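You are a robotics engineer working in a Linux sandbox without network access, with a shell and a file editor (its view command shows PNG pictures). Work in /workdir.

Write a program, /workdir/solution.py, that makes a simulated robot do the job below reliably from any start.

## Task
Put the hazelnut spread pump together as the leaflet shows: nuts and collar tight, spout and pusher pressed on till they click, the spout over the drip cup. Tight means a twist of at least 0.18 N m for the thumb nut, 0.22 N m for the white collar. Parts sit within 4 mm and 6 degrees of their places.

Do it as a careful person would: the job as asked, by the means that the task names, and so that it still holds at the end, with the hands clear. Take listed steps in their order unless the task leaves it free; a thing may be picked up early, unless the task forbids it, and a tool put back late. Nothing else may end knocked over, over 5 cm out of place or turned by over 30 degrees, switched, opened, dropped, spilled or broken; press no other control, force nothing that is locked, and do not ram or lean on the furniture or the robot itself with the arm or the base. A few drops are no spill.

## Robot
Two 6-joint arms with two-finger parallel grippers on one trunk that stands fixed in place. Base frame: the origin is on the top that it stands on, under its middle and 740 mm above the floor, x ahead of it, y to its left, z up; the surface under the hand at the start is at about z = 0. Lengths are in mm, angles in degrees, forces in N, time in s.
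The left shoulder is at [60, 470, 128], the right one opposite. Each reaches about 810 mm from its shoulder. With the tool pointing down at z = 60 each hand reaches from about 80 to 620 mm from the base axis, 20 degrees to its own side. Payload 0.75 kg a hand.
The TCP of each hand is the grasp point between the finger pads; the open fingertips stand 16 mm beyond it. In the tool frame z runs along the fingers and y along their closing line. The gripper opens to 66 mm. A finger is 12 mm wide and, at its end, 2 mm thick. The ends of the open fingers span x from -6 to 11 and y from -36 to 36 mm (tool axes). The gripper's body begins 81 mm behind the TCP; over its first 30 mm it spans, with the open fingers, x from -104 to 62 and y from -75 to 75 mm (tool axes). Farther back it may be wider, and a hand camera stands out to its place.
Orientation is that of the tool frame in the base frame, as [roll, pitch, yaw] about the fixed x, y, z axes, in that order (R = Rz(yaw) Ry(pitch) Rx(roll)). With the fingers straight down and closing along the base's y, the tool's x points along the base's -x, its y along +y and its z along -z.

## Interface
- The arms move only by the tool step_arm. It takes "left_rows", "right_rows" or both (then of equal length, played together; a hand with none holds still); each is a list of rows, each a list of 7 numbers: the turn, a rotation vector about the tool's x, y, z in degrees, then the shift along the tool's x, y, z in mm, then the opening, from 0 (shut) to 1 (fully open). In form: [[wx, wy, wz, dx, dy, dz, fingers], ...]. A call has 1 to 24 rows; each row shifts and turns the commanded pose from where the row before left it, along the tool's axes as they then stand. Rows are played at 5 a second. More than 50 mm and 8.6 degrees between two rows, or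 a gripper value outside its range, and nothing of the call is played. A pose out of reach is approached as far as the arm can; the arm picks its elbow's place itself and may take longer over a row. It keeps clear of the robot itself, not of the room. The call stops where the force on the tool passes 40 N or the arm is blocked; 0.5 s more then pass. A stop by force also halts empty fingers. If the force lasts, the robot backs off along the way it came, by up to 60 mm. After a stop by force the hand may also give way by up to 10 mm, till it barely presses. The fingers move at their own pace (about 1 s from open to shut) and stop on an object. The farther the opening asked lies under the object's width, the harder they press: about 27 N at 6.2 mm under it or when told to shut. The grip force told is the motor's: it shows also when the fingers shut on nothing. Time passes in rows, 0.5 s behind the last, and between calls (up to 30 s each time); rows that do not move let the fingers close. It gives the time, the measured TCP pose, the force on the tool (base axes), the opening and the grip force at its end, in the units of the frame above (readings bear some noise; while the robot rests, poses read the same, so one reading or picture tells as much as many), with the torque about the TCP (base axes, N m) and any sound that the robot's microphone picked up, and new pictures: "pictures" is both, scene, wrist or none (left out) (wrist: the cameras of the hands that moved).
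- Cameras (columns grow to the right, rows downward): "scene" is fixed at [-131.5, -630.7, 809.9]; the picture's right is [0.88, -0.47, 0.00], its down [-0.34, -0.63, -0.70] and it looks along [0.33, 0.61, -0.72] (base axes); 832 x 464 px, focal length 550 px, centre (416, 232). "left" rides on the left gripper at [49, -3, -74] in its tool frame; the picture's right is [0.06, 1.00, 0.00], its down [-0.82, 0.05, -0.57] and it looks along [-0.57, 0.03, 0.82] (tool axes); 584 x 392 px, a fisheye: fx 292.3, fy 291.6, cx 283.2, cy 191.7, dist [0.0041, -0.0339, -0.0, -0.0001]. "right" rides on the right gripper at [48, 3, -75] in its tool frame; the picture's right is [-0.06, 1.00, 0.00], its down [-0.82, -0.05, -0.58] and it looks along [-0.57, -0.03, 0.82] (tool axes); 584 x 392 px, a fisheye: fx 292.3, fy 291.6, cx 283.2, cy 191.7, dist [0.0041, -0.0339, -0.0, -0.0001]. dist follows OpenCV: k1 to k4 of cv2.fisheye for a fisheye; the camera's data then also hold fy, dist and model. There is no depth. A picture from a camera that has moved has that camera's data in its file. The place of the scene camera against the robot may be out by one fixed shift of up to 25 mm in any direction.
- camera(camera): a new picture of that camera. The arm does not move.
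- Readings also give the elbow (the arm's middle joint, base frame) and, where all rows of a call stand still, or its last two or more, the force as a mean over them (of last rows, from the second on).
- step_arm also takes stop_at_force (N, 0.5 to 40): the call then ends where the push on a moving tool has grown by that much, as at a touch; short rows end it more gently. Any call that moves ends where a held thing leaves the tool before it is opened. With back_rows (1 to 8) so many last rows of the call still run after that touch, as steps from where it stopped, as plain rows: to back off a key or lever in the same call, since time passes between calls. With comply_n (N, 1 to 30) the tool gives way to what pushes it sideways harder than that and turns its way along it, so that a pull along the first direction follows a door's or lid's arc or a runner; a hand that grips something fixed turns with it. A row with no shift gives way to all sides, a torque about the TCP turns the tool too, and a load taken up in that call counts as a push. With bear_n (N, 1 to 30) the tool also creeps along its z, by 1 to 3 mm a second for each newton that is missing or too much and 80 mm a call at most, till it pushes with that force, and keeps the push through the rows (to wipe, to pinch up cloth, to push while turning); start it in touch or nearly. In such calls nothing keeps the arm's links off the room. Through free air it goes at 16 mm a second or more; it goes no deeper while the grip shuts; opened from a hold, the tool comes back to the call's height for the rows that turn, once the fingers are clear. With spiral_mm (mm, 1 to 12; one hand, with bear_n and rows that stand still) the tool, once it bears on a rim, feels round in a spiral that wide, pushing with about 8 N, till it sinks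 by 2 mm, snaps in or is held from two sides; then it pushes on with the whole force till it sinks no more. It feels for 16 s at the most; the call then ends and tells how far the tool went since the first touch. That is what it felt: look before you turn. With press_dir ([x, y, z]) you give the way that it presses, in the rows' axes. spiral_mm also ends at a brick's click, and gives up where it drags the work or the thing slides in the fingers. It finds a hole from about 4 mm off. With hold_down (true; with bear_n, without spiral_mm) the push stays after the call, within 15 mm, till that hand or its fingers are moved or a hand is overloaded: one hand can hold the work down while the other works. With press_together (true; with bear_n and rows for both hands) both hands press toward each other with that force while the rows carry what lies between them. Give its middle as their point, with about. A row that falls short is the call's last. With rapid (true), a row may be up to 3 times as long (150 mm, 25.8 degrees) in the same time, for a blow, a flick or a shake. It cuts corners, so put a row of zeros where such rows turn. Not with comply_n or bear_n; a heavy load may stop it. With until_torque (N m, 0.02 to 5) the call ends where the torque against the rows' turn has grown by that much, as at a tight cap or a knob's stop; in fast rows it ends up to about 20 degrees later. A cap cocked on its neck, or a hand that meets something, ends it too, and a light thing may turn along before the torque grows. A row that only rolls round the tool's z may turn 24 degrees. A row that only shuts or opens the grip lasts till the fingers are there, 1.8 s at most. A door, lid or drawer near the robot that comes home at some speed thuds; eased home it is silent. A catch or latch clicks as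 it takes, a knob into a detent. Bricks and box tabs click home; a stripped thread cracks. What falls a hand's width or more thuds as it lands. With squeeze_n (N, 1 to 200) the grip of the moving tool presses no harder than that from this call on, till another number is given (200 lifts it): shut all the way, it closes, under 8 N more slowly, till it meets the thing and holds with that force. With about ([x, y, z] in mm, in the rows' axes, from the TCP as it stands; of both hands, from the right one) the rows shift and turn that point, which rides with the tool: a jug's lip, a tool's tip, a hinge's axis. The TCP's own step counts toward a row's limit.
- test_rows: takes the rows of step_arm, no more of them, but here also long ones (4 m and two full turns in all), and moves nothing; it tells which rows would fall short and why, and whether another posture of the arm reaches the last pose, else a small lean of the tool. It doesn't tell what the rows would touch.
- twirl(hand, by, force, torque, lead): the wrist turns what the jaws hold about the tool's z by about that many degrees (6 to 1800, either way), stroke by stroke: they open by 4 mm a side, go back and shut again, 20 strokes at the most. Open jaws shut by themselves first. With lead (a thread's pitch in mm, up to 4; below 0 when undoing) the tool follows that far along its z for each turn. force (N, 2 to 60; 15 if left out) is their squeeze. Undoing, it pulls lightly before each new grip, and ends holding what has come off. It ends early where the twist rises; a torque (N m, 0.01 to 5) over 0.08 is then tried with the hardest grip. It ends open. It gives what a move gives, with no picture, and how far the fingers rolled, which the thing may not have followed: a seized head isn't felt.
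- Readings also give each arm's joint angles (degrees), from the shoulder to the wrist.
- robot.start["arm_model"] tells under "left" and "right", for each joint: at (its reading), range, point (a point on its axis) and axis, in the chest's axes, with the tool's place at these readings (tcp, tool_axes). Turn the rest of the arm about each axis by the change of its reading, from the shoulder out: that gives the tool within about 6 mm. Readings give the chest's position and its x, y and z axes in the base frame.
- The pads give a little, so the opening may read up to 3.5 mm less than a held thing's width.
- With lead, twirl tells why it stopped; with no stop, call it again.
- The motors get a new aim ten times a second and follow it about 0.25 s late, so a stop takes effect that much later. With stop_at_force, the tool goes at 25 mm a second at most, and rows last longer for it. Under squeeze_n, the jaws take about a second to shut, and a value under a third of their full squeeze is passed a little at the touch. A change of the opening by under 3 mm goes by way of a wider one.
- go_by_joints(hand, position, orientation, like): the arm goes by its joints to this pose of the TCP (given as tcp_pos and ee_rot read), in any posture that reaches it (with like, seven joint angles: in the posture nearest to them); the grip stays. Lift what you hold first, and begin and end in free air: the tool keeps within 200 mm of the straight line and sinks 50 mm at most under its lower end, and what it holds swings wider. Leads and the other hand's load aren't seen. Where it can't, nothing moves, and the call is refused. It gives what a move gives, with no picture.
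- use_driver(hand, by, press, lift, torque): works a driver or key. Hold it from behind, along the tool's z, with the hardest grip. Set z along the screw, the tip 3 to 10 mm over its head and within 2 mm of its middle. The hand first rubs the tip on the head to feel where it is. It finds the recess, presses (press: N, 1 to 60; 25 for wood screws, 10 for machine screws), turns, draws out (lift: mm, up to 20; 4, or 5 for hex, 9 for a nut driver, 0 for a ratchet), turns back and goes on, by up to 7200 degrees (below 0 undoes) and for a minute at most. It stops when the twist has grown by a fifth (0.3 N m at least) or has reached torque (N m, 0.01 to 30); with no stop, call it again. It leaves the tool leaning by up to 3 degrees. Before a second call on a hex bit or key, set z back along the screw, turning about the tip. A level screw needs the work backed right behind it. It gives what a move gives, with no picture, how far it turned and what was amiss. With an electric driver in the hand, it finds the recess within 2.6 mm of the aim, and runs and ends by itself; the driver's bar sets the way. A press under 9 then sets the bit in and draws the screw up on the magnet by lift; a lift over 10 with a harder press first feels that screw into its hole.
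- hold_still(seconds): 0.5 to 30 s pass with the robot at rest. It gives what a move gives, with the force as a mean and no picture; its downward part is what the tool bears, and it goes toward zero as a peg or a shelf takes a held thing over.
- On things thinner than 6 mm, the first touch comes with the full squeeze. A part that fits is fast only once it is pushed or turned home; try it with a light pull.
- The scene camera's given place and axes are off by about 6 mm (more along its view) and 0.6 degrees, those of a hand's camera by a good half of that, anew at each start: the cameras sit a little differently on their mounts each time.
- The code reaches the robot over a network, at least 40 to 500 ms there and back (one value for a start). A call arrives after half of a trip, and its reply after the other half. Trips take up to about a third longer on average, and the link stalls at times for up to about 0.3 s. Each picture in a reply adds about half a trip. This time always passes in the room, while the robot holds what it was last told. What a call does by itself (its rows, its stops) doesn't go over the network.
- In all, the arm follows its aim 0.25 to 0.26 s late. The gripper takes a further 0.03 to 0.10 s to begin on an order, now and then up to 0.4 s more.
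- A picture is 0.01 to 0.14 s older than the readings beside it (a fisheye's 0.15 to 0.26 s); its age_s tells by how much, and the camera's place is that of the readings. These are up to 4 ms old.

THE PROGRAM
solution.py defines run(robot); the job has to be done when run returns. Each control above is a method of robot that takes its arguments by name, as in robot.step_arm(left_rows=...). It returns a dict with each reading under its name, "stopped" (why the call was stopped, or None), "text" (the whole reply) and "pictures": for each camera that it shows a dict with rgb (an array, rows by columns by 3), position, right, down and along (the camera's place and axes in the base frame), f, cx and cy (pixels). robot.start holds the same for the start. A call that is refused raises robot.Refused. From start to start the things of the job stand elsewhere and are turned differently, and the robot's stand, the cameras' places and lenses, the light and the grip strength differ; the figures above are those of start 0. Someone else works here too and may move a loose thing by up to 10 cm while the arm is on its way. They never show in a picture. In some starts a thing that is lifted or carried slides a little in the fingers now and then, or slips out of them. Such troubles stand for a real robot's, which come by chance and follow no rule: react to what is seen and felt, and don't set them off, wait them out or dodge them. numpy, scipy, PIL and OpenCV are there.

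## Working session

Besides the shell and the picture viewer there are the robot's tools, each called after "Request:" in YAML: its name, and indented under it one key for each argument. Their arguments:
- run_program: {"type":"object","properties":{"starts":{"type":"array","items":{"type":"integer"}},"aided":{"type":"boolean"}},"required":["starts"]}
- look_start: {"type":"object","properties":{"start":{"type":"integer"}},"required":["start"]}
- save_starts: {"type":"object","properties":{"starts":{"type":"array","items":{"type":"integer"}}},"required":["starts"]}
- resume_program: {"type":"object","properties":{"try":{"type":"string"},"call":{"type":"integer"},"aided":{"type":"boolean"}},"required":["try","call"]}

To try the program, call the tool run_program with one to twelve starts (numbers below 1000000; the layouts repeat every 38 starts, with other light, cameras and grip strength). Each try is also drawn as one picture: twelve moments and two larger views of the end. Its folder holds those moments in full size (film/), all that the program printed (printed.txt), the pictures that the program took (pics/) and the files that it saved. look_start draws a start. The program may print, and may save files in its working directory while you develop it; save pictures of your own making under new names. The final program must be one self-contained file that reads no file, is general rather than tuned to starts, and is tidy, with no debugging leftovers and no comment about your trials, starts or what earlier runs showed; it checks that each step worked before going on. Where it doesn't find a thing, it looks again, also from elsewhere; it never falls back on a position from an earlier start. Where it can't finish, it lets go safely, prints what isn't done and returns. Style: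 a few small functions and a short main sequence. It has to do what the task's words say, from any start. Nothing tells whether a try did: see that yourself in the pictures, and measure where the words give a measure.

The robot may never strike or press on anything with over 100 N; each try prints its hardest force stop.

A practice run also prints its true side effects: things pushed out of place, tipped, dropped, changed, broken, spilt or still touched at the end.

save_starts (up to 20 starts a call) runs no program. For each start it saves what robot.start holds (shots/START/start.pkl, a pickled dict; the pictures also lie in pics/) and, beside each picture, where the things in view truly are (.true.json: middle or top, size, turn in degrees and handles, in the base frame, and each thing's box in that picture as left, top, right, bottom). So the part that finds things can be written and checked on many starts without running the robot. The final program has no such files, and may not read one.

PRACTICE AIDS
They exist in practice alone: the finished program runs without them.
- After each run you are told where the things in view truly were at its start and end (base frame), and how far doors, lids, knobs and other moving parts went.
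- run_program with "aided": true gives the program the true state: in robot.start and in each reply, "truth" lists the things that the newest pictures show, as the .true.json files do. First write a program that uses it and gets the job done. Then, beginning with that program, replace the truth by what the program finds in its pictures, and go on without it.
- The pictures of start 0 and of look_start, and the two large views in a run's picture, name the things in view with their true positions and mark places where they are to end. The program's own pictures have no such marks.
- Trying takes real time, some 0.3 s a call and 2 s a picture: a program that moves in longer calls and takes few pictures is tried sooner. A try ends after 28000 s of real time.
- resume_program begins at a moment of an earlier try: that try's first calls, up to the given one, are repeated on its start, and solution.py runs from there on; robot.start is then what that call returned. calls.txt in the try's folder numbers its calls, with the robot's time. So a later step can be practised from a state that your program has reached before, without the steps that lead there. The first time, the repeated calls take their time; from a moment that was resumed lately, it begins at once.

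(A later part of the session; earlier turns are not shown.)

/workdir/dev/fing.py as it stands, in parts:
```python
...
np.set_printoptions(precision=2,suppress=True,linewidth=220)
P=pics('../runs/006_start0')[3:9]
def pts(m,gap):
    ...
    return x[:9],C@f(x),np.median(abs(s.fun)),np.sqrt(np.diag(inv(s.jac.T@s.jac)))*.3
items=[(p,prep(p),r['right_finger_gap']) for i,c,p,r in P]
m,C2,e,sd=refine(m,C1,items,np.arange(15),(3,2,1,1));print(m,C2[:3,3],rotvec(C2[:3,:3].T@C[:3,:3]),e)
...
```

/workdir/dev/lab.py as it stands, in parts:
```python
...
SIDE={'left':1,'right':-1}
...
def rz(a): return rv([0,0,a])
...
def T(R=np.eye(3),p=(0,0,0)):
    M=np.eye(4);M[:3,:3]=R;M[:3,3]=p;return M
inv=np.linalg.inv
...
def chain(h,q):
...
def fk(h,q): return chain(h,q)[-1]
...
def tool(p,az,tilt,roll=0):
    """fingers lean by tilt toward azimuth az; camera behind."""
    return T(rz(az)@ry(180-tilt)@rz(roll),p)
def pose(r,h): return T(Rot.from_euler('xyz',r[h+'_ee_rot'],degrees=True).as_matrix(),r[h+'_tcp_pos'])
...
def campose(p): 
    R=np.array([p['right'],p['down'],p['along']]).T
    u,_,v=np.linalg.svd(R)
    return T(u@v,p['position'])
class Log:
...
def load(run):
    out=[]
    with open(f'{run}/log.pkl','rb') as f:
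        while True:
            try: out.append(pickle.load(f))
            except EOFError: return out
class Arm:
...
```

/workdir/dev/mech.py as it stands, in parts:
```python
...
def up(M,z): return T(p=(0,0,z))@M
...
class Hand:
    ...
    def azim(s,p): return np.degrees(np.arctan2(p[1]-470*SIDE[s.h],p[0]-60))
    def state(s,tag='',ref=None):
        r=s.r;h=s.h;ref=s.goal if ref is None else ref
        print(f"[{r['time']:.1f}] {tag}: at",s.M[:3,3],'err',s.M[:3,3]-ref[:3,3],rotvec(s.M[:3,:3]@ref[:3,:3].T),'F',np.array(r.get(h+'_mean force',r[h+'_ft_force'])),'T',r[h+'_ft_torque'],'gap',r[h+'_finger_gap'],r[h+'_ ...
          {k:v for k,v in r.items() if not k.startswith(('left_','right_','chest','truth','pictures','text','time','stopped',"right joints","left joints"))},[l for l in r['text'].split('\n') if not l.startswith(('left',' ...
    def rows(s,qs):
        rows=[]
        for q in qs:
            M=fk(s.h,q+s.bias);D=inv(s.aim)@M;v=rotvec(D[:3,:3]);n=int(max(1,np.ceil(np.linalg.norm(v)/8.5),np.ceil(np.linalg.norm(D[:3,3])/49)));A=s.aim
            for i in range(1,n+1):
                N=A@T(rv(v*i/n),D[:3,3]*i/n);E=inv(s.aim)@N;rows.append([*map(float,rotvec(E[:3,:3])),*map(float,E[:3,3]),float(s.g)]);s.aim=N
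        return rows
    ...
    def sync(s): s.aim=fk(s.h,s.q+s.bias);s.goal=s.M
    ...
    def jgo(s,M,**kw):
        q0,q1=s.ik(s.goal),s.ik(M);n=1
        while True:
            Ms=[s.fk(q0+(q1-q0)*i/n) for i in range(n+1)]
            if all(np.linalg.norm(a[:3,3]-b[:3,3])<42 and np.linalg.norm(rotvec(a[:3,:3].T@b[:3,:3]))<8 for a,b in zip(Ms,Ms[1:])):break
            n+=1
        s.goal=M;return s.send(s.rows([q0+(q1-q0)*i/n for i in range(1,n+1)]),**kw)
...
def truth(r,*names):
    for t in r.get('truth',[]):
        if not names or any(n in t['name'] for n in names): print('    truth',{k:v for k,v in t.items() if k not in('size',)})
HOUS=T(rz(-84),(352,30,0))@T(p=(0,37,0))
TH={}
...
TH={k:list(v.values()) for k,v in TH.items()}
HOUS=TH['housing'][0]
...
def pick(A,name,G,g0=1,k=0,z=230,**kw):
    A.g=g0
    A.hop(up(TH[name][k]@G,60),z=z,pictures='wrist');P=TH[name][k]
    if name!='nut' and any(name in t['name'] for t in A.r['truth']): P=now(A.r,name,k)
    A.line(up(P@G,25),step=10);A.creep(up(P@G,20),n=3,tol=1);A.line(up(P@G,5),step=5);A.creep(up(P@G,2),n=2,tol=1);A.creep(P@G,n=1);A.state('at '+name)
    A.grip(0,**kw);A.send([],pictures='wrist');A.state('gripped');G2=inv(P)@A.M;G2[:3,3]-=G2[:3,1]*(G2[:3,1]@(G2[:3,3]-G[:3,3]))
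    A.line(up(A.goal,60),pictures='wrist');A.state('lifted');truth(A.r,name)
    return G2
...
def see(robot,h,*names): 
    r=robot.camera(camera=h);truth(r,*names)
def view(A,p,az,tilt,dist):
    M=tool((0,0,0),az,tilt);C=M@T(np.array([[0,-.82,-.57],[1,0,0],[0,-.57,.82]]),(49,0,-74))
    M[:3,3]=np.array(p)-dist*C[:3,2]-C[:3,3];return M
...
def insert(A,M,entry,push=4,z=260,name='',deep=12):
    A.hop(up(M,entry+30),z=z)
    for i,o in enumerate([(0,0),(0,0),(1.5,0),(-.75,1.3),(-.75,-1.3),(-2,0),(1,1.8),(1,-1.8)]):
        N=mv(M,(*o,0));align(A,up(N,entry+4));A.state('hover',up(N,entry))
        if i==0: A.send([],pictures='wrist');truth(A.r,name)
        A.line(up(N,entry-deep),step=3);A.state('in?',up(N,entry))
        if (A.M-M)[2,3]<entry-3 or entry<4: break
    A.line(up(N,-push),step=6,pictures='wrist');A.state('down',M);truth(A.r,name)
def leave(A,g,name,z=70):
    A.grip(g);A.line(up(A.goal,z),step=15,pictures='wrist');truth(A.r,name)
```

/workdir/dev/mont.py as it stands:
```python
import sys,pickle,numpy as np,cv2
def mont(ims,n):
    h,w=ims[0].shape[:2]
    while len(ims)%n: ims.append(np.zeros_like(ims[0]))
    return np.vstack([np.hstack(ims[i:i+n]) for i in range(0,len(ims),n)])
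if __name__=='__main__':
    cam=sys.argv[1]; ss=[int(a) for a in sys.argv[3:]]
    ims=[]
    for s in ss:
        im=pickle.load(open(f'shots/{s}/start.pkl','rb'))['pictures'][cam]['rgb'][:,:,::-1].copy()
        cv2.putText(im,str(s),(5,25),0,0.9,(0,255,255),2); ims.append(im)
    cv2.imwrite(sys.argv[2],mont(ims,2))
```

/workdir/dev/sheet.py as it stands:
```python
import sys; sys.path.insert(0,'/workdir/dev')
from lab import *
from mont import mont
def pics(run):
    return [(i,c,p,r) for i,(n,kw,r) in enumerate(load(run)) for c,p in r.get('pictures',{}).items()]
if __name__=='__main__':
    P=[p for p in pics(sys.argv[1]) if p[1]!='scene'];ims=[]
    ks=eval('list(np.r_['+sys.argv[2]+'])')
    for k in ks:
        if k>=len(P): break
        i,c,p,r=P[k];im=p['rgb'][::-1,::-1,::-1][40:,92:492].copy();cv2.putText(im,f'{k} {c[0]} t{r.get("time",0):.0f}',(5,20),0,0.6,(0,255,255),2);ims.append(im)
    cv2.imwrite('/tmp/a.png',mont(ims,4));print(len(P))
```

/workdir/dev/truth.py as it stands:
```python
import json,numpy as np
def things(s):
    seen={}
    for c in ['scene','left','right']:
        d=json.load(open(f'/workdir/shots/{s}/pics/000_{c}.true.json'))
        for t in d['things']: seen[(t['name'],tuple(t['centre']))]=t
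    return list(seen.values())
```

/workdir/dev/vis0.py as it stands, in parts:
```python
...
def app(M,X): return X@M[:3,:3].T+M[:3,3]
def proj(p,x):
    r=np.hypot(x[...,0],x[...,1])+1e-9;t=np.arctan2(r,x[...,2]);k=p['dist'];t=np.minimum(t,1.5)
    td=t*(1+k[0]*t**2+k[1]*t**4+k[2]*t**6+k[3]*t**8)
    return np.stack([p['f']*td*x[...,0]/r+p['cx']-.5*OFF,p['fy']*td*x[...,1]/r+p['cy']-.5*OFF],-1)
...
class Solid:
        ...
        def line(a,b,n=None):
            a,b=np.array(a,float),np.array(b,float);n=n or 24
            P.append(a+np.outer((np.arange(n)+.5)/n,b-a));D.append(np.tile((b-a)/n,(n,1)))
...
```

```bash
cd /workdir; sed -i "s/for t in r.get('truth',\[\]):/for t in r.get('truth',[]):/; s/print('    truth',{k:v for k,v in t.items() if k not in('size',)})/print('    truth',t['name'],t['centre'],t['yaw'],t['tilt'],{k:v for k,v in t.items() if k not in('size','name','centre','yaw','tilt','foot_top_z')} or '')/" dev/mech.py; python3 - <<'E'
import re
s=open('dev/mech.py').read()
a=s.index("          {k:v for k,v in r.items()");b=s.index("    def rows")
s=s[:a]+"          *[l for l in r['text'].split('\\n') if not l.startswith(('left','right','chest','time','truth','stop'))])\n"+s[b:]
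open('dev/mech.py','w').write(s)
E
grep -n -A60 "at cover" runs/012_start0/printed.txt | cut -c1-150 | sed "s/{'name': //; s/'centre': //; s/'foot_top_z'.*//" | head -50; head -22 runs/012_start0/printed.txt | cut -c1-150| sed "s/{'name': //; s/'centre': //; s/'foot_top_z'.*//"
```

```text
22:[103.1] at cover: at [109.5 139.9  23.9] err [-0.5 -0.9 -0.6] [-0.2  0.1  0. ] F [ 0.2 -2.2  4.1] T [0.22, 0.03, -0.09] gap 66.1 0.0 None {} []
23-[105.8] gripped: at [109.4 140.2  23.4] err [-0.6 -0.6 -1.1] [-0.1  0.2  0.3] F [-0.4  1.1  4.4] T [-0.32, -0.19, 0.09] gap 43.4 27.0 None {} []
24-[107.2] lifted: at [108.1 146.7  67.7] err [ -1.9   5.9 -16.8] [ 1.9  0.6 -0.2] F [-0.2  0.5 -7.3] T [-0.26, -0.03, 0.02] gap 43.4 26.2 None {} []
25-    truth 'pump cover', [108.0, 148.0, 56.0], 'yaw': 17.0, 'tilt': 2, 
26-[124.0] hover: at [390.   33.6 153.2] err [0.5 0.3 2.8] [ 0.  -0.2  0. ] F [-5.9  8.   1.1] T [0.29, 0.05, -0.03] gap 43.2 26.6 None {'stops so far
27-    truth 'pump cover', [389.0, 34.0, 144.0], 'yaw': 94.0, 'tilt': 4, 
28-[127.0] in?: at [391.4  32.1 148.9] err [ 1.9 -1.2 -1.5] [-0.6 -0.5  0.5] F [ 4.3 -5.8 19. ] T [0.42, 0.34, 0.01] gap 43.2 27.2 None {'stops so far
29-[135.4] hover: at [389.7  33.3 149.4] err [ 0.2  0.  -1. ] [ 0.1 -0.1 -0. ] F [ 10.7 -14.5   3.8] T [0.35, 0.13, 0.02] gap 43.4 26.6 None {'stops s
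30-[137.6] in?: at [389.2  33.9 148.9] err [-0.3  0.6 -1.5] [-1.2 -1.   0.1] F [  8.5 -12.9   9.5] T [0.49, 0.22, 0.04] gap 43.4 26.7 None {'stops so 
31-[149.6] hover: at [390.7  34.1 148.9] err [-0.3  0.8 -1.5] [ 0.4  0.4 -0.1] F [-6.7  9.1 -5.9] T [-0.13, -0.17, -0.01] gap 43.4 25.9 None {'stops s
32-[151.5] in?: at [392.   32.3 149. ] err [ 1.  -1.  -1.5] [-0.8 -0.6 -0. ] F [ 6.4 -8.2 14.1] T [0.33, 0.32, 0.03] gap 43.4 26.1 None {'stops so far
33-[159.9] hover: at [388.4  34.6 149.8] err [-0.4  0.  -0.6] [0.  0.2 0.2] F [ 6.1 -8.   2.8] T [0.12, 0.08, 0.0] gap 43.4 26.6 None {'stops so far':
34-[162.1] in?: at [388.6  34.2 149. ] err [-0.2 -0.4 -1.4] [-1.1 -0.7  0.4] F [ 5.4 -6.9 15.2] T [0.44, 0.28, 0.04] gap 43.4 26.8 None {'stops so far
35-[174.2] hover: at [388.1  32.3 152.6] err [-0.7  0.3  2.2] [ 0.3  0.2 -0.3] F [-10.   12.   -6.4] T [-0.17, -0.18, -0.02] gap 43.4 26.5 None {'stop
36-[176.2] in?: at [389.2  31.  149. ] err [ 0.4 -0.9 -1.4] [-0.6 -0.5 -0.2] F [ 4.4 -6.7 14.4] T [0.39, 0.23, 0.02] gap 43.4 26.4 None {'stops so far
37-[184.6] hover: at [387.9  32.8 149.4] err [ 0.3 -0.5 -1. ] [0.1 0.1 0. ] F [ 10.4 -13.5   3.2] T [0.07, 0.15, 0.01] gap 43.3 26.1 None {'stops so f
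38-[187.0] in?: at [388.2  32.9 148.9] err [ 0.7 -0.4 -1.5] [-1.2 -0.9  0. ] F [ 5.8 -8.  12.3] T [0.43, 0.27, 0.02] gap 43.4 26.5 None {'stops so far
39-[195.5] hover: at [390.5  34.7 148.3] err [-0.  -0.4 -2.1] [0.2 0.1 0. ] F [ 4.3 -6.2  2.9] T [0.17, 0.13, 0.06] gap 43.3 26.5 None {'stops so far'
40-[197.6] in?: at [391.4  34.2 140.3] err [  0.9  -0.9 -10.1] [-0.5 -0.5  0.5] F [  8.  -10.8  13.4] T [0.5, 0.13, 0.15] gap 43.4 26.7 None {'stops s
41-[199.0] down: at [391.8  33.9 140.3] err [2.2 0.7 9.9] [-1.3 -1.1  0.4] F [ 3.4 -4.  19.6] T [0.53, 0.3, 0.11] gap 43.4 26.8 None {'stops so far': 
42-    truth 'pump cover', [392.0, 33.0, 129.0], 'yaw': 92.0, 'tilt': 9, 
43-    truth 'pump cover', [393.0, 35.0, 129.0], 'yaw': 92.0, 'tilt': 11, 
44-    truth 'pump housing', [351.0, 33.0, 64.0], 'yaw': -86.0, 'tilt': 0, 
45-[218.2] at nut: at [210.2 312.   17.7] err [-0.7  0.9 -2.3] [ 0.   0.3 -0. ] F [ 4.5 -4.6 -0. ] T [0.19, 0.16, -0.04] gap 50.1 0.1 None {'stops so 
46-[220.3] gripped: at [209.8 311.9  17.7] err [-1.1  0.8 -2.3] [ 0.   0.4 -0. ] F [ 0.  -1.3 -0.1] T [-0.07, -0.18, -0.04] gap 26.4 27.0 None {'stops
47-[221.7] lifted: at [207.8 314.9  74.1] err [-3.   3.7 -5.9] [ 0.9  0.9 -0.2] F [-0.9 -0.4 -6.5] T [-0.19, -0.12, -0.02] gap 26.4 27.1 None {'stops 
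48-    truth 'thumb nut', [209.0, 314.0, 64.0], 'yaw': -92.0, 'tilt': 1, 
49-    truth 'thumb nut', [125.0, 263.0, 8.0], 'yaw': -43.0, 'tilt': 0, 
50-[234.9] hover: at [381.4 106.5 151.5] err [ 0.4 -0.1  6.7] [-0.4 -0.3 -0.1] F [ 8.  -7.5  7.1] T [0.09, -0.09, 0.0] gap 26.3 26.9 None {'stops so f
51-    truth 'thumb nut', [382.0, 105.0, 142.0], 'yaw': -92.0, 'tilt': 1, 
52-    truth 'thumb nut', [125.0, 263.0, 8.0], 'yaw': -43.0, 'tilt': 0, 
53-[238.0] in?: at [381.3 106.4 149.5] err [ 0.3 -0.2  4.8] [-2.  -1.5 -0. ] F [ 8.3 -9.  17. ] T [0.24, 0.03, 0.0] gap 26.0 27.3 None {'stops so far'
54-[239.4] down: at [378.2 108.4 150.3] err [-2.7  1.9  8.5] [-1.1 -0.8 -0.1] F [-6.2  8.8 -0.9] T [-0.19, -0.19, -0.02] gap 26.0 26.9 None {'stops so
55-    truth 'thumb nut', [379.0, 107.0, 142.0], 'yaw': -90.0, 'tilt': 6, 
56-    truth 'thumb nut', [125.0, 263.0, 8.0], 'yaw': -43.0, 'tilt': 0, 
57-[240.8] z120: at [378.8 107.7 150. ] err [ -2.2   1.2 132.3] [-1.3 -0.9 -0.1] F [ 3.8 -3.6 10.9] T [0.21, 0.15, -0.01] gap 26.0 27.6 None {'stops s
58-[242.2] z115: at [379.5 107.2 149.5] err [ -1.5   0.6 131.7] [-1.5 -1.2  0. ] F [ 5.4 -5.3 17.6] T [0.3, 0.19, 0.02] gap 26.0 27.2 None {'stops so 
59-[243.5] z110: at [379.7 107.2 149.5] err [ -1.3   0.6 131.8] [-1.8 -1.5  0.2] F [ 2.6 -2.  20.7] T [0.37, 0.24, 0.04] gap 26.0 26.8 None {'stops so
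60-    truth 'thumb nut', [381.0, 105.0, 141.0], 'yaw': -90.0, 'tilt': 6, 
61-    truth 'thumb nut', [125.0, 263.0, 8.0], 'yaw': -43.0, 'tilt': 0, 
62-[280.9] twirl: at [369.2 113.6 149.5] err [-11.8   7.1 131.8] [  -0.7   -1.  -116.9] F [0.6 0.3 1.7] T [0.22, 0.1, -0.02] gap 0.0 1.4 the grip shut
63-    truth 'pump housing', [351.0, 33.0, 64.0], 'yaw': -86.0, 'tilt': 0, 
64-    truth 'thumb nut', [352.0, 108.0, 136.0], 'yaw': 133.0, 'tilt': 14, 
65-    truth 'thumb nut', [125.0, 263.0, 8.0], 'yaw': -43.0, 'tilt': 0, 
66-[283.1] twirl: at [369.1 113.4 149.3] err [-11.9   6.9 131.6] [  -0.8   -1.  -117. ] F [-0.   0.9  1. ] T [0.06, -0.03, 0.01] gap 0.0 1.1 the jaws 
67-    truth 'pump housing', [351.0, 33.0, 64.0], 'yaw': -86.0, 'tilt': 0, 
68-    truth 'thumb nut', [351.0, 108.0, 136.0], 'yaw': 133.0, 'tilt': 14, 
69-    truth 'thumb nut', [125.0, 263.0, 8.0], 'yaw': -43.0, 'tilt': 0, 
70-[285.2] twirl: at [369.1 113.2 149.3] err [-11.9   6.7 131.6] [  -0.8   -1.  -117. ] F [-1.2  2.3 -0.4] T [0.06, -0.03, -0.02] gap 0.0 0.7 the jaws
71-    truth 'pump housing', [351.0, 33.0, 64.0], 'yaw': -86.0, 'tilt': 0, 
moved cup [402. 333.]
[18.4] at cup: at [384.1 362.5  19.2] err [-0.4  0.3 -0.8] [ 0.3 -0.  -0.1] F [-0.4  0.1  2.3] T [-0.1, -0.11, -0.01] gap 25.9 0.0 None {} []
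[20.4] gripped: at [383.8 363.   18.5] err [-0.7  0.9 -1.5] [ 0.2 -0.1 -0.1] F [ 2.7 -1.5  3.1] T [0.12, 0.15, -0.03] gap 0.0 21.5 None {} []
[21.8] lifted: at [381.5 364.2  67.1] err [ -3.    2.  -12.9] [ 0.8  1.6 -0.1] F [-1.4 -0.5 -5.2] T [-0.12, -0.19, 0.02] gap 0.0 21.2 None {} []
    truth 'drip cup', [427.0, 323.0, 9.0], 'yaw': 122.0, 'tilt': 0, 
[37.5] hover: at [281.7  57.6  30.3] err [-0.3  0.2  1.8] [-0.1  0.1 -0. ] F [ 0.1 -1.6  3. ] T [0.21, 0.07, 0.03] gap 0.0 21.3 None {} []
    truth 'drip cup', [427.0, 323.0, 9.0], 'yaw': 122.0, 'tilt': 0, 
[40.2] in?: at [282.1  57.2  22.4] err [ 0.1 -0.2 -6.1] [-0.2  0.  -0.1] F [ 0.7 -3.   3.8] T [0.19, 0.14, -0.02] gap 0.0 21.0 None {} []
[41.4] down: at [282.   57.4  21.9] err [-0.   0.  -3.6] [-0.2  0.1 -0.1] F [ 2.4 -4.3 10.2] T [0.2, 0.17, -0.01] gap 0.0 21.3 None {} []
    truth 'drip cup', [427.0, 323.0, 9.0], 'yaw': 122.0, 'tilt': 0, 
    truth 'drip cup', [427.0, 323.0, 9.0], 'yaw': 122.0, 'tilt': 0, 
[60.4] at liner: at [426.  244.5  82.5] err [-1.6 -0.6 -2.5] [-0.1  0.4 -0.3] F [-4.3  1.8  1.5] T [0.15, 0.06, 0.0] gap 26.3 0.0 None {} []
[62.6] gripped: at [425.9 244.7  81.5] err [-1.7 -0.4 -3.5] [ 0.   0.6 -0.3] F [-6.5  3.2  0.1] T [-0.08, -0.21, 0.08] gap 2.4 27.2 None {} []
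[64.0] lifted: at [427.1 245.1 125.2] err [ -0.5   0.  -19.8] [ 0.9  2.3 -0.5] F [-0.7 -0.1 -6.3] T [-0.15, -0.18, 0.0] gap 2.4 26.9 None {} []
    truth 'yellow liner', [388.0, 217.0, 92.0], 'yaw': 100.0, 'tilt': 3, 
[77.2] hover: at [427.1  62.9 166.1] err [ 0.4 -0.3  1.6] [-0.2 -0.1  0.2] F [ 13.4 -15.1   3.5] T [0.28, 0.08, 0.04] gap 2.4 27.3 None {} []
    truth 'yellow liner', [389.0, 34.0, 134.0], 'yaw': 100.0, 'tilt': 2, 
[80.4] in?: at [426.7  64.  159.8] err [-0.   0.7 -4.7] [-0.8 -0.6  0.3] F [ 11.3 -10.5   7. ] T [0.17, 0.27, -0.15] gap 2.4 26.8 None {} []
[83.6] down: at [438.1  72.8 135.4] err [11.4  9.5 40.9] [-2.7 -3.7  0.9] F [ 3.8  8.2 21.9] T [-0.31, 0.88, -0.38] gap 8.9 26.6 None {} []
    truth 'yellow liner', [395.0, 42.0, 117.0], 'yaw': 98.0, 'tilt': 17, 
    truth 'yellow liner', [386.0, 43.0, 115.0], 'yaw': 91.0, 'tilt': 14, 
[103.1] at cover: at [109.5 139.9  23.9] err [-0.5 -0.9 -0.6] [-0.2  0.1  0. ] F [ 0.2 -2.2  4.1] T [0.22, 0.03, -0.09] gap 66.1 0.0 None {} []
```

```bash
cd /workdir; cat > solution.py <<'E'
import sys; sys.path.insert(0,'/workdir/dev')
from mech import *
def run(robot):
    robot=Log(robot)
    L,R=Hand(robot,'left'),Hand(robot,'right')
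    R.jgo(view(R,(385,100,130),75,20,330))
    az=L.azim(HOUS[:2,3])
    P=HOUS@T(rz(180),(0,0,107));G=inv(P)@tool((*P[:2,3],107+24.5),az,10)
    G=pick(L,'cover',G)
    insert(L,P@G,20,z=220,name='cover');leave(L,1,'cover');truth(L.r,'hous')
    P=HOUS@T(p=(-72,0,0));az=L.azim(P[:2,3]);N=TH['nut'][0]
    G=pick(L,'nut',inv(N)@tool((*N[:2,3],20),az,0),.75)
    P=T(N[:3,:3],P[:3,3]);insert(L,up(P@G,124),3,push=4,name='nut',deep=7)
    see(robot,'right','nut')
    for i in range(3):
        L.r=robot.twirl(hand='left',by=360,force=15,torque=.25,lead=1);L.sync();L.state('twirl',P@G);see(robot,'right','nut','hous')
E
```

```text
(no output)
```

Request:
run_program:
  starts: [0]
  aided: true

```text
start 0: the program ran to its end; ended at 140 s after 83 calls; force stops 0; side effects: none; picture: runs/013_start0/film.png
truly, at the start (base frame, mm): pump housing middle [352.0, 30.0, 64.0], turned -84.0 degrees; yellow liner middle [389.0, 216.0, 47.0], turned 101.0 degrees; pump cover middle [110.0, 141.0, 12.0], turned 17.0 degrees; white barrel middle [154.0, 4.0, 61.0], turned -124.0 degrees; valve ball middle [326.0, -314.0, 35.0], turned -96.0 degrees; return spring middle [254.0, -417.0, 35.0], turned 163.0 degrees; blue piston middle [153.0, -173.0, 46.0], turned 83.0 degrees; red portion ring middle [-21.0, -202.0, 8.0], turned -115.0 degrees; drip cup middle [341.0, 355.0, 9.0], turned 121.0 degrees; thumb nut middle [211.0, 311.0, 8.0], turned -92.0 degrees; thumb nut middle [125.0, 263.0, 8.0], turned -43.0 degrees; white collar middle [159.0, -344.0, 14.0], turned 118.0 degrees; steel spout middle [531.0, -95.0, 18.0], turned 166.0 degrees; brown pusher middle [165.0, -243.0, 11.0], turned -156.0 degrees; draining block middle [336.0, -221.0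, 14.0], turned -96.0 degrees; pump leaflet middle [589.0, 315.0, 133.0], turned -90.0 degrees
truly, at the end (base frame, mm): pump housing middle [352.0, 30.0, 64.0], turned -84.0 degrees; yellow liner middle [389.0, 216.0, 47.0], turned 101.0 degrees; pump cover middle [254.0, 79.0, 58.0], turned 6.0 degrees; white barrel middle [154.0, 4.0, 61.0], turned -124.0 degrees; valve ball middle [326.0, -314.0, 35.0], turned -96.0 degrees; return spring middle [254.0, -417.0, 35.0], turned 163.0 degrees; blue piston middle [153.0, -173.0, 46.0], turned 83.0 degrees; red portion ring middle [-21.0, -202.0, 8.0], turned -115.0 degrees; drip cup middle [341.0, 355.0, 9.0], turned 121.0 degrees; thumb nut middle [164.0, 109.0, 13.0], turned 88.0 degrees; thumb nut middle [125.0, 263.0, 8.0], turned -43.0 degrees; white collar middle [159.0, -344.0, 14.0], turned 118.0 degrees; steel spout middle [531.0, -95.0, 18.0], turned 166.0 degrees; brown pusher middle [165.0, -243.0, 11.0], turned -156.0 degrees; draining block middle [336.0, -221.0, 14.0], turned -96.0 degrees; pump leaflet middle [589.0, 315.0, 133.0], turned -90.0 degrees
 10.3] [-1.5 -1.3  0.3] F [ 6.2 -8.6 15.2] T [0.53, 0.21, 0.12] gap 43.4 27.3 None
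    truth pump cover [392.0, 32.0, 129.0] 93.0 9 
    truth pump cover [392.0, 33.0, 130.0] 93.0 9 
    truth pump housing [352.0, 30.0, 64.0] -84.0 0 
[87.1] at nut: at [211.1 311.8  18.4] err [ 0.3  0.7 -1.6] [-0.1  0.   0.1] F [ 1.7 -0.6  5. ] T [0.12, 0.17, 0.01] gap 50.0 0.0 None
[89.2] gripped: at [210.7 312.3  17. ] err [-0.2  1.1 -3. ] [ 0.3 -0.2  0.1] F [ 3.7 -1.8 10.4] T [0.12, 0.16, 0.02] gap 26.2 26.9 None
[90.6] lifted: at [206.2 314.7  68.2] err [ -4.7   3.6 -11.8] [1.3 0.8 0.4] F [-0.3  0.2 -6.5] T [-0.16, -0.16, -0.04] gap 26.2 26.9 None
    truth thumb nut [207.0, 314.0, 59.0] -91.0 1 
    truth thumb nut [125.0, 263.0, 8.0] -43.0 0 
[107.3] hover: at [380.2 106.7 149.5] err [-1.   0.3  5.5] [-0.4 -0.2 -0. ] F [-0.4 -5.6  9. ] T [0.1, 0.17, 0.03] gap 26.1 27.3 None
    truth thumb nut [381.0, 106.0, 141.0] -89.0 6 
    truth thumb nut [125.0, 263.0, 8.0] -43.0 0 
[110.2] in?: at [381.9 106.1 149.1] err [ 0.7 -0.2  5.1] [-1.1 -0.8  0.1] F [ 1.9 -6.9 21.2] T [0.2, 0.27, 0.04] gap 26.0 27.0 None
[111.4] down: at [382.2 106.  149. ] err [ 1.  -0.3  8. ] [-1.2 -0.8  0.1] F [ 1.6 -6.2 20. ] T [0.04, 0.25, -0.03] gap 26.0 27.5 None
    truth thumb nut [383.0, 105.0, 141.0] -88.0 6 
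    truth thumb nut [125.0, 263.0, 8.0] -43.0 0 
    truth thumb nut [383.0, 105.0, 141.0] -88.0 6 
    truth thumb nut [125.0, 263.0, 8.0] -43.0 0 
[135.3] twirl: at [382.4 105.4 154.2] err [  1.1  -0.9 137.2] [   0.     1.3 -172.8] F [-0.1 -0.2  1.3] T [0.09, 0.0, -0.01] gap 0.2 7.8 the grip shut on nothing fingers rolled: 150.0 strokes: 2
    truth pump housing [352.0, 30.0, 64.0] -84.0 0 
    truth thumb nut [164.0, 109.0, 13.0] 88.0 90 
    truth thumb nut [125.0, 263.0, 8.0] -43.0 0 
[137.4] twirl: at [382.5 105.5 154. ] err [  1.2  -0.8 137. ] [   0.     1.3 -172.7] F [-0.2 -0.1  0.8] T [0.1, 0.01, 0.03] gap 0.2 8.3 the jaws are shut, and hold nothing fingers rolled: 0.0 strokes: 0
    truth pump housing [352.0, 30.0, 64.0] -84.0 0 
    truth thumb nut [164.0, 109.0, 13.0] 88.0 90 
    truth thumb nut [125.0, 263.0, 8.0] -43.0 0 
[139.6] twirl: at [382.5 105.5 153.9] err [  1.2  -0.8 136.9] [   0.     1.3 -172.7] F [-0.3 -0.   0.8] T [0.11, -0.01, -0.01] gap 0.2 7.7 the jaws are shut, and hold nothing fingers rolled: 0.0 strokes: 0
    truth pump housing [352.0, 30.0, 64.0] -84.0 0 
    truth thumb nut [164.0, 109.0, 13.0] 88.0 90 
    truth thumb nut [125.0, 263.0, 8.0] -43.0 0
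```

```bash
cd /workdir; cut -c1-170 runs/013_start0/printed.txt | head -20
```

```text
[19.2] at cover: at [110.5 140.9  22.8] err [ 0.5  0.2 -1.7] [-0.1  0.   0.1] F [ 0.5 -2.2  5.2] T [0.31, 0.12, -0.09] gap 65.9 0.0 None
[21.8] gripped: at [110.5 140.4  22.9] err [ 0.5 -0.3 -1.6] [-0.2 -0.1  0.5] F [-0.6 -1.4  6.9] T [-0.02, -0.15, 0.1] gap 43.5 26.9 None
[23.3] lifted: at [109.5 145.6  70.2] err [ -0.6   4.9 -14.3] [ 2.1  0.5 -0.4] F [-0.5  0.5 -7.4] T [-0.24, -0.02, 0.03] gap 43.1 27.7 None
    truth pump cover [108.0, 146.0, 59.0] 15.0 2 
[40.3] hover: at [388.8  36.  153.6] err [-0.2  2.   3.7] [-0.1  0.   0. ] F [-2.4  3.3 -6.7] T [-0.13, -0.19, 0.0] gap 43.1 26.3 None
    truth pump cover [389.0, 35.0, 144.0] 94.0 1 
[43.2] in?: at [389.7  34.4 147.2] err [ 0.7  0.4 -2.7] [-0.7 -0.4  0.1] F [  9.2 -13.    6.6] T [0.49, 0.17, 0.07] gap 43.6 27.5 None
[55.1] hover: at [387.9  33.8 152. ] err [-1.1 -0.2  2. ] [0.  0.1 0.1] F [-6.1  8.1 -2.3] T [-0.27, -0.19, 0.03] gap 43.4 26.9 None
[57.1] in?: at [388.8  32.4 149.1] err [-0.2 -1.6 -0.9] [-0.7 -0.4  0.1] F [ 2.9 -4.7 16.5] T [0.25, 0.16, 0.11] gap 43.4 26.3 None
[65.6] hover: at [391.   34.2 147.5] err [ 0.5  0.2 -2.4] [0.5 0.2 0. ] F [ 0.7 -1.3 -2.8] T [-0.18, -0.2, 0.02] gap 43.4 26.9 None
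[67.8] in?: at [391.8  33.8 140.2] err [ 1.3 -0.2 -9.8] [-0.6 -0.7  0.5] F [  8.9 -12.6   9.8] T [0.44, 0.17, 0.1] gap 43.4 26.9 None
[69.1] down: at [391.9  33.6 140.2] err [ 2.9 -0.5 10.3] [-1.5 -1.3  0.3] F [ 6.2 -8.6 15.2] T [0.53, 0.21, 0.12] gap 43.4 27.3 None
    truth pump cover [392.0, 32.0, 129.0] 93.0 9 
    truth pump cover [392.0, 33.0, 130.0] 93.0 9 
    truth pump housing [352.0, 30.0, 64.0] -84.0 0 
[87.1] at nut: at [211.1 311.8  18.4] err [ 0.3  0.7 -1.6] [-0.1  0.   0.1] F [ 1.7 -0.6  5. ] T [0.12, 0.17, 0.01] gap 50.0 0.0 None
[89.2] gripped: at [210.7 312.3  17. ] err [-0.2  1.1 -3. ] [ 0.3 -0.2  0.1] F [ 3.7 -1.8 10.4] T [0.12, 0.16, 0.02] gap 26.2 26.9 None
[90.6] lifted: at [206.2 314.7  68.2] err [ -4.7   3.6 -11.8] [1.3 0.8 0.4] F [-0.3  0.2 -6.5] T [-0.16, -0.16, -0.04] gap 26.2 26.9 None
    truth thumb nut [207.0, 314.0, 59.0] -91.0 1 
    truth thumb nut [125.0, 263.0, 8.0] -43.0 0 
```

```bash
cd /workdir/dev; python3 - <<'E'
from vis0 import *
from sheet import pics
from mont import mont
P=pics('../runs/006_start0')[3:9];ims=[]
for k in (0,2,3,5):
    im=(255*(P[k][2]['rgb'][...,::-1]/255.)**.6).astype(np.uint8).copy()
    im=cv2.resize(im,None,fx=1.5,fy=1.5)
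    for x in range(0,584,50): cv2.line(im,(int(x*1.5),0),(int(x*1.5),600),(0,160,0),1);cv2.putText(im,str(x),(int(x*1.5)+2,12),0,.4,(0,0,255))
    for y in range(0,392,50): cv2.line(im,(0,int(y*1.5)),(900,int(y*1.5)),(0,160,0),1);cv2.putText(im,str(y),(2,int(y*1.5)+12),0,.4,(0,0,255))
    ims.append(im);print(P[k][3]['right_finger_gap'])
cv2.imwrite('/tmp/a.png',mont(ims,2))
E
```

```text
66.0
40.0
25.9
0.1
```

View /tmp/a.png

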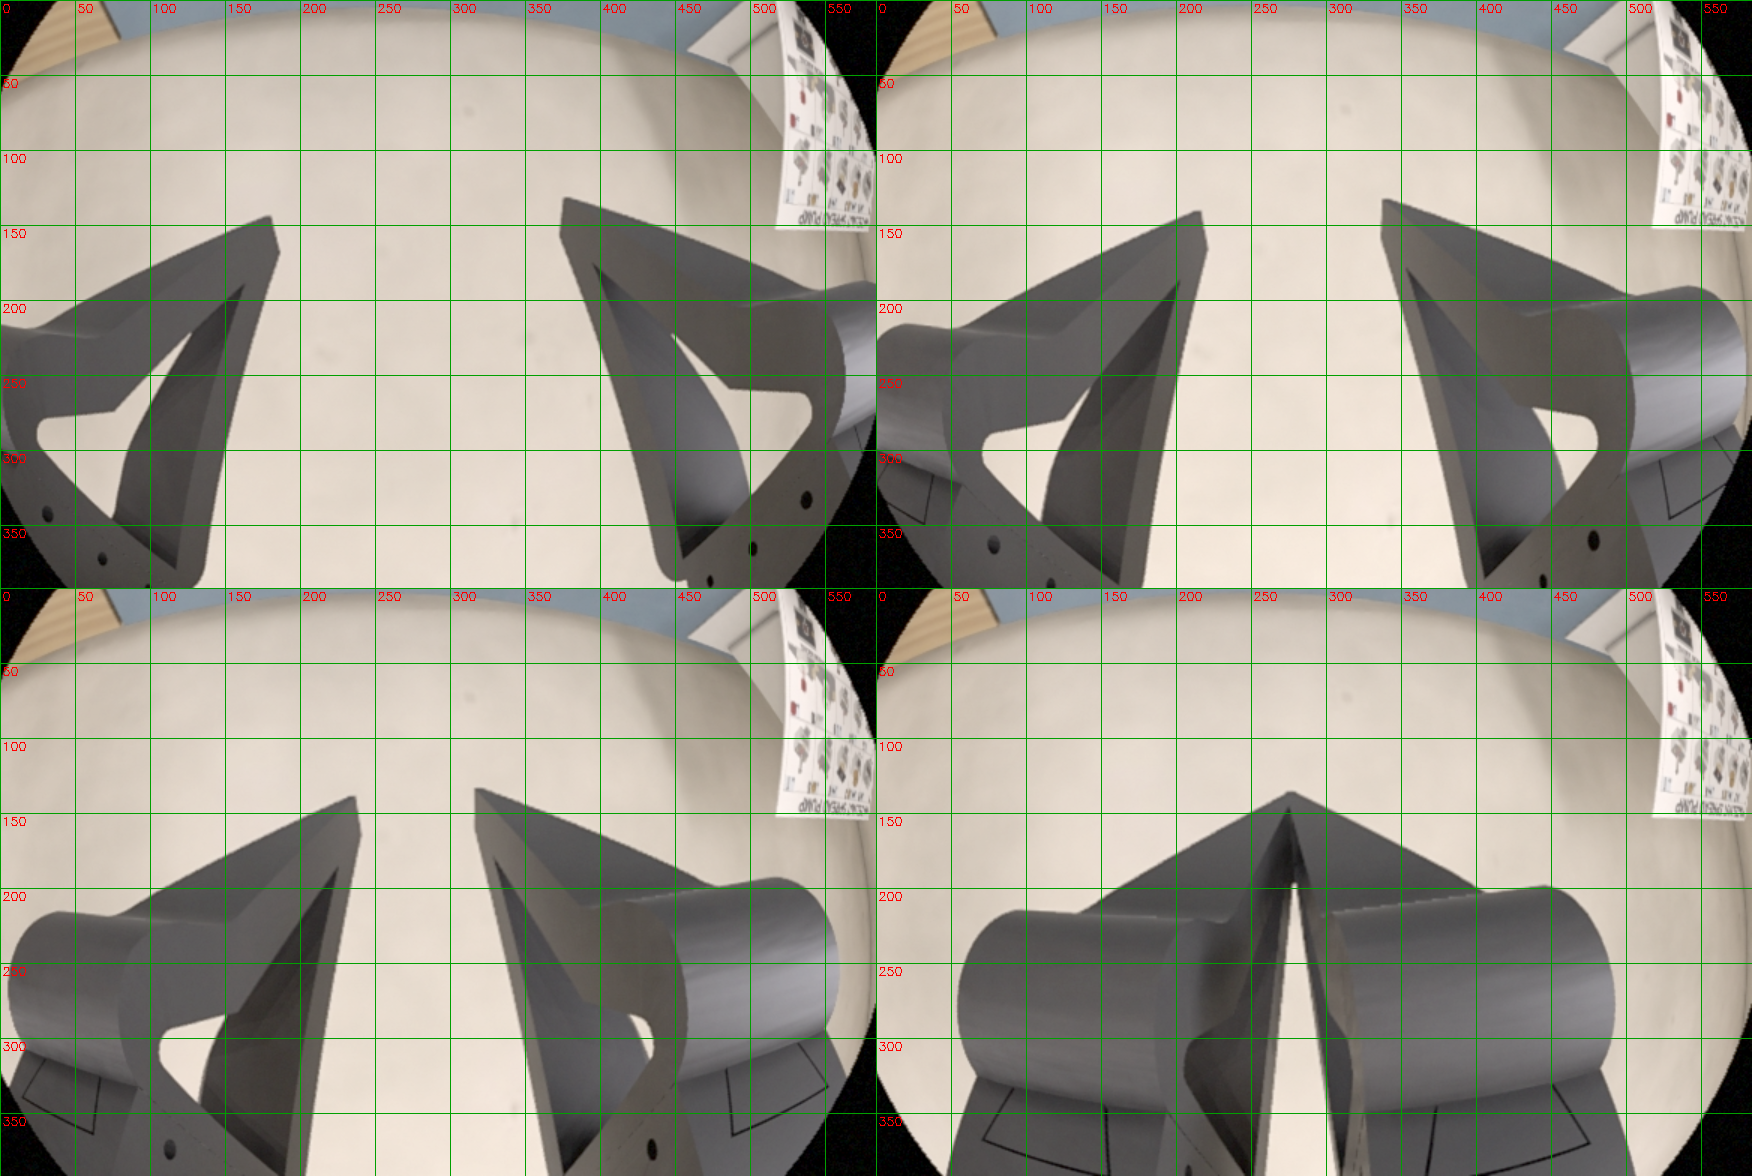

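```bash
cd /workdir/dev; python3 - <<'E'
from vis0 import *
from sheet import pics
i,c,p,r=pics('../runs/006_start0')[3]
C=inv(pose(r,c))@campose(p);C=T(p=(0,1.9,3.3))@T(p=(-1.6,0,0))@C;print(C[:3,3])
def tri(obs):
    f=lambda x:np.ravel([proj(p,app(inv(C),np.array([x[0],s*(g/2+x[1]),x[2]])))-u for g,s,u in obs])
    s=least_squares(f,[10,10,-10]);print(s.x,abs(s.fun).max())
tri([(66,1,(375.5,131.5)),(66,-1,(180,143.5)),(40,1,(337.5,132.5)),(40,-1,(216.5,140))])
tri([(66,1,(546,192)),(40,1,(503,196)),(25.9,1,(479,199)),(0,1,(405,203)),(66,-1,(27,219)),(40,-1,(55,220)),(25.9,-1,(72,219)),(0,-1,(134,216))])
tri([(40,1,(541,190)),(25.9,1,(516,193)),(0,1,(447,198)),(40,-1,(22,216)),(25.9,-1,(40,215)),(0,-1,(97,214))])
tri([(40,1,(580,248)),(25.9,1,(559,255)),(0,1,(492,275)),(25.9,-1,(6,265)),(0,-1,(55,278))])
tri([(66,1,(487,259)),(66,-1,(76,274)),(40,-1,(125,279)),(25.9,-1,(158,283))])
tri([(66,1,(453,374)),(66,-1,(117,380)),(40,1,(405,386))])
tri([(66,1,(504,366)),(66,-1,(68,372)),(40,1,(445,388))])
g=p['rgb'].max(2);print([(y,np.flatnonzero(g[y]>25)[[0,-1]]) for y in (2,50,100,150,196,380)])
for s in range(1,6):
  for h in SIDE:
    p=pickle.load(open(f'../shots/{s}/start.pkl','rb'))['pictures'][h];g=p['rgb'].max(2);print(p['cx'],p['cy'],p['f'],[(y,np.flatnonzero(g[y]>30)[[0,-1]].tolist()) for y in (2,50,100)])
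E
```

```text
[ 46.    4.8 -71.8]
[ 6.9  0.3 16.5] 0.9626835948511712
[ 19.4  22.  -38.8] 6.2407670262639385
[ 24.2  25.  -44.1] 7.227102106036568
[ 23.8  25.3 -56.9] 5.6287776836593935
[  9.3   5.7 -44.1] 3.5245753333039147
[-21.7   8.7 -55.3] 0.85171152591181
[ -3.    9.5 -62.2] 2.999944087434642
[(2, array([ 36, 530])), (50, array([  5, 560])), (100, array([  0, 581])), (150, array([  0, 583])), (196, array([  0, 583])), (380, array([ 37, 531]))]
283.2 191.7 292.3 [(2, [35, 531]), (50, [4, 561]), (100, [0, 582])]
283.2 191.7 292.3 [(2, [35, 531]), (50, [5, 561]), (100, [0, 581])]
283.2 191.7 292.3 [(2, [36, 530]), (50, [5, 560]), (100, [0, 581])]
283.2 191.7 292.3 [(2, [37, 529]), (50, [5, 560]), (100, [0, 581])]
283.2 191.7 292.3 [(2, [35, 530]), (50, [5, 561]), (100, [0, 581])]
283.2 191.7 292.3 [(2, [37, 529]), (50, [6, 560]), (100, [0, 580])]
283.2 191.7 292.3 [(2, [35, 530]), (50, [5, 561]), (100, [0, 581])]
283.2 191.7 292.3 [(2, [37, 530]), (50, [6, 560]), (100, [0, 580])]
283.2 191.7 292.3 [(2, [36, 529]), (50, [6, 560]), (100, [0, 580])]
283.2 191.7 292.3 [(2, [36, 529]), (50, [5, 561]), (100, [0, 581])]
```

```bash
cd /workdir/dev; cat > cover.py <<'E'
from vis0 import *
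r=pickle.load(open('../shots/0/start.pkl','rb'))
OUT=np.array([(-28,7,-56),(-2.4,-.1,15.7),(7.5,-.1,15.7),(7.5,1.3,15.7),(19.5,22,-38),(25.5,25,-44),(25.5,120,-44)])
def mask(p,C,gap):
    m=np.hypot(*(np.mgrid[:392,:584].T-(p['cy'],p['cx'])).T)>303;m=m.astype(np.uint8)
    for s in (1,-1):
        X=(OUT+(0,gap/2,0))*(1,s,1);X=np.vstack([np.linspace(a,b,12) for a,b in zip(X,X[1:])]);u=proj(p,app(inv(C),X))
        cv2.fillPoly(m,[np.vstack([u,(u[-1,0],900),(u[0,0],900)]).round().astype(np.int32)],1)
    return cv2.dilate(m,np.ones((5,5)))==0
S=[(5,-25,85,0,120,0),(5,0,60,-20,110,50),(30,10,55,20,100,-70),(30,-25,85,0,120,0),(48,12,52,0,95,0),(52,0,60,0,120,80),(55,-25,85,20,115,10),(68,5,58,-15,105,-50),(80,-25,85,0,120,0),(98,-30,95,-15,100,-10),(85,-30,95,15,120,90)]
X=np.stack(np.meshgrid(np.arange(-60,720,20),np.arange(-560,620,20),[10],indexing='ij'),-1).reshape(-1,3);n=np.zeros(len(X),int)
for h in SIDE:
    p=r['pictures'][h];C=inv(pose(r,h))@campose(p);m=mask(p,C,66)
    for q in S:
        M=fk(h,q);x=app(inv(M@C),X);u=proj(p,x).round().astype(int);k=(u>=0).all(1)&(u<(584,392)).all(1)&(np.linalg.norm(x,axis=1)<620)
        k[k]=m[u[k,1],u[k,0]];n+=k
        if h=='left': print(q,M[:3,3],M[:3,2],chain(h,q)[2][:3,3])
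for row in n.reshape(39,-1)[::-2]: print(''.join('0123456789ABCDEFGHIJK'[v] for v in row[::-1]))
E
python3 cover.py
```

```text
(5, -25, 85, 0, 120, 0) [246.7 453.7 375.5] [ 0. -0. -1.] [-12.1 476.3 425.2]
(5, 0, 60, -20, 110, 50) [413.1 503.5 391.1] [ 0.2  0.3 -0.9] [119.8 464.8 428. ]
(30, 10, 55, 20, 100, -70) [398.5 196.9 357.7] [ 0.  -0.4 -0.9] [156.3 414.4 413. ]
(30, -25, 85, 0, 120, 0) [222.3 376.3 375.5] [ 0. -0. -1.] [ -2.7 506.2 425.2]
(48, 12, 52, 0, 95, 0) [369.3 126.5 354. ] [ 0.2 -0.3 -0.9] [141. 380. 409.]
(52, 0, 60, 0, 120, 80) [256.9 218.  378.3] [ 0. -0. -1.] [ 96.9 422.7 428. ]
(55, -25, 85, 20, 115, 10) [123.6 271.2 385.8] [-0.2 -0.2 -0.9] [ 18.5 529.3 425.2]
(68, 5, 58, -15, 105, -50) [253.  125.5 368.3] [ 0.3 -0.1 -0.9] [ 92.2 390.3 421.6]
(80, -25, 85, 0, 120, 0) [ 92.5 285.4 375.5] [ 0. -0. -1.] [ 47.4 541.3 425.2]
(98, -30, 95, -15, 100, -10) [ 79.4 242.4 357.8] [ 0.2 -0.3 -0.9] [ 73.6 567.1 417.8]
(85, -30, 95, 15, 120, 90) [ 28.8 312.7 351. ] [-0.2  0.1 -1. ] [ 51.5 567.7 417.8]
11111111122222211111111113444444444311111111112222221111111
11111111112221111111111234555545555432111111111112211111111
11222222222223222222222334566666665433222222222222222222222
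22222222123334444433323335667888766543323334444433321222222
33322222223344433454444455788888887554544454334433322222222
33333334445555554544465688888888888886653445455555544322133
3334455445555555533467899AA9888889AA99676443555555554444443
3323355666666666665679988ABAB9A9BAA988897656666666666655332
222334666666666677879ABABBAABBCBBABBBAAA9787666666666664332
223334456666666677899BABAAABBDEECBAAABAA9988766666666544333
222334456666666678888A9999BCEDCDEDBB998A8888766666665444333
333345555666666678889BBCBCBDCAAACDCBBBBB9888766666655555443
22334555556666667889BBCBBBDCCDCDCDDBBACBA988766666655555433
2222233355566666699AAA9AABBCCCCCCCDBAA9AAA99666666555333222
11111122222355556689A99AAABCBAAAACDDBA99A986655553222221111
222211222222345556898889ACCDCCCCCCCCA9888986555322222221112
12222222222222334479988AABBBBCCCBABBAA989964433222222222222
12222222222112233466888999BBAACAAABA99888664332211222222222
11122222211111223446667999B9998898A899766644322111112222221
11112222111111224445665688766444566787565544322111111222211
```

```bash
cd /workdir/dev; cat > cover2.py <<'E'
exec(open('cover.py').read().split('S=[')[0])
from truth import things
rng=np.random.default_rng(0)
X=np.stack(np.meshgrid(np.arange(-60,720,20),np.arange(-600,620,20),[10],indexing='ij'),-1).reshape(-1,3)
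pts=np.array([t['centre'][:2] for s in range(38) for t in things(s)]);pts=np.vstack([pts,pts*(1,-1)])
W=np.exp(-((X[:,None,:2]-pts)**2).sum(-1)/2/40**2).sum(1);W=np.minimum(W/W.mean(),1.)+.05;W[np.hypot(X[:,0]-60,abs(X[:,1])-470)<110]=0
h='left';p=r['pictures'][h];C=inv(pose(r,h))@campose(p);m=mask(p,C,66);cand=[]
while len(cand)<3000:
    q=np.round(rng.uniform([0,-30,40,-30,70,-110],[100,25,100,30,120,110])/5)*5;M=fk(h,q);ch=chain(h,q)
    if not(322<M[2,3]<350 and 110<M[1,3]<450 and ch[2][1,3]<535 and ch[4][1,3]<480 and M[2,2]<-.85 and min(np.hypot(M[0,3]+60,M[1,3]),np.hypot(ch[4][0,3]+120,ch[4][1,3]))>230):continue
    x=app(inv(M@C),X);u=proj(p,x).round().astype(int);k=(u>=8).all(1)&(u<(576,384)).all(1)
    k[k]=m[u[k,1],u[k,0]];v=k*np.minimum(1,480/np.linalg.norm(x,axis=1))**2;v=v.reshape(39,-1);cand.append((q,(v+v[:,::-1]).ravel()))
V=np.array([c[1] for c in cand]);sel=[]
for it in range(12*4):
    if len(sel)==12: sel.pop(0)
    n=V[sel].sum(0);sel.append(int((-np.exp(-(n+V)/2.5)*W).sum(1).argmax()))
for q in sorted(cand[i][0].astype(int).tolist() for i in sel): print(tuple(q),fk(h,q)[:3,3],fk(h,q)[:3,2])
for row in (V[sel].sum(0)).round().astype(int).reshape(39,-1)[::-2]: print(''.join('0123456789ABCDEFGHIJK'[v] for v in row[::-1]))
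E
python3 cover2.py
```

```text
(15, -25, 95, 5, 120, -45) [224.7 410.3 331.8] [-0.2 -0.  -1. ]
(15, -20, 90, -5, 115, -35) [274.7 428.8 334.7] [-0.1  0.1 -1. ]
(15, 10, 60, 30, 120, 60) [376.2 295.8 340.7] [-0.3 -0.4 -0.9]
(20, -10, 80, 5, 120, -45) [293.5 369.  340.4] [-0.2 -0.  -1. ]
(20, -5, 75, -10, 90, -90) [431.6 371.7 349.9] [ 0.4  0.  -0.9]
(25, -25, 95, -5, 110, -65) [256.6 396.4 328.8] [ 0.   0.1 -1. ]
(25, 5, 65, -20, 120, -110) [383.7 384.3 337.4] [-0.   0.3 -0.9]
(30, -10, 85, 25, 115, 25) [244.9 274.9 331.2] [-0.4 -0.2 -0.9]
(40, -20, 90, 0, 110, -45) [240.5 318.5 333.3] [ 0. -0. -1.]
(45, -10, 80, -15, 100, -110) [323.2 278.8 346.1] [ 0.3  0.1 -1. ]
(50, 5, 65, 20, 115, 40) [235.4 164.6 335.6] [-0.3 -0.1 -0.9]
(65, 5, 70, -30, 95, -110) [320.7 146.4 328.4] [ 0.5  0.1 -0.9]
2333445457787888889877766666666666666677789888887877545443332
3444456657789999999998878999887889998788999999999877566544443
455556668888A99999AAA9AAAA9AA999AA9AAAA9AAA99999A888866655554
4456566898899AAAAAAACDCCBBBBBBCBBBBBBCCDCAAAAAAA9988986656544
55677689AAAAABBBBACDDECCCCCCDDDDDCCCCCCEDDCABBBBAAAAA98677655
5566778AAABBBBBCCBCDEDDDDDEFFFFFFFEDDDDDEDCBCCBBBBBAAA8776655
567779A9BBBABCDCBACEEDEEEFFGGGGGGGFFEEEDEECABCDCBABBB9A977765
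446779ABBCCBBBCBCCDEDEEEFFGGGGGGGGGFFEEEDEDCCBCBBBCCBBA977644
556799AACCDDBBBDDDDDEEDEEDDEEEDEEEDDEEDEEDDDDDBBBDDCCAA997655
77799ABBAAACCDCABCCDEFFEFFEEEDCDEEEFFEFFEDCCBACDCCAAABBA99777
678889ABBBBCACBBCDCCEFEDDDEFFEGEFFEDDDEFECCDCBBCACBBBBA988876
5669999BCCCDCDCCCCCCDDDDDDDDFFEFFDDDDDDDDCCCCCCDCDCCCB9999665
568879ABBCCBCCDDDEDDDEDEDDDEFFFFFEDDDEDEDDDEDDDCCBCCBBA978865
4567778BBABBCCDDEEEEEDEDDEFFFFFFFFFEDDEDEEEEEDDCCBBABB8777654
44455656799ABACCCCCDDDCCDCCCDDEDDCCCDCCDDDCCCCCABA99765655444
344454444588A99ACCBBABAABBBBBBBBBBBBBAABABBCCA99A885444454443
333232333346888AA99AAAA99BA9AAAAA9AB99AAAA99AA888643333232333
3222223333346889998999997789778779877999998999886433333222223
2222223333335679987788877775553555777788877899765333333222222
2222233333344468887666655344434344435566667888644433333322222
```

```bash
cd /workdir; cat > solution.py <<'E'
import sys; sys.path.insert(0,'/workdir/dev')
from lab import *
S=[(15,-25,95,5,120,-45),(20,-5,75,-10,90,-90),(25,5,65,-20,120,-110),(45,-10,80,-15,100,-110),(65,5,70,-30,95,-110),(72,-10,80,-20,110,-55),(80,-20,90,0,115,20),(50,5,65,20,115,40),(15,10,60,30,120,60),(30,-10,85,25,115,25),(40,-20,90,0,110,-45),(20,-10,80,5,120,-45),(15,-20,90,-5,115,-20)]
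def run(robot):
    robot=Log(robot)
    A={h:Arm(robot,h) for h in SIDE}
    for h,a in A.items():
        M=a.M.copy();M[2,3]=max(M[2,3],330);a.line(M,still=0);a.jgo(fk(h,S[0]))
    for h,a in A.items():
        for q in S: a.jgo(fk(h,q),still=4,pictures='wrist')
E
```

```text
(no output)
```

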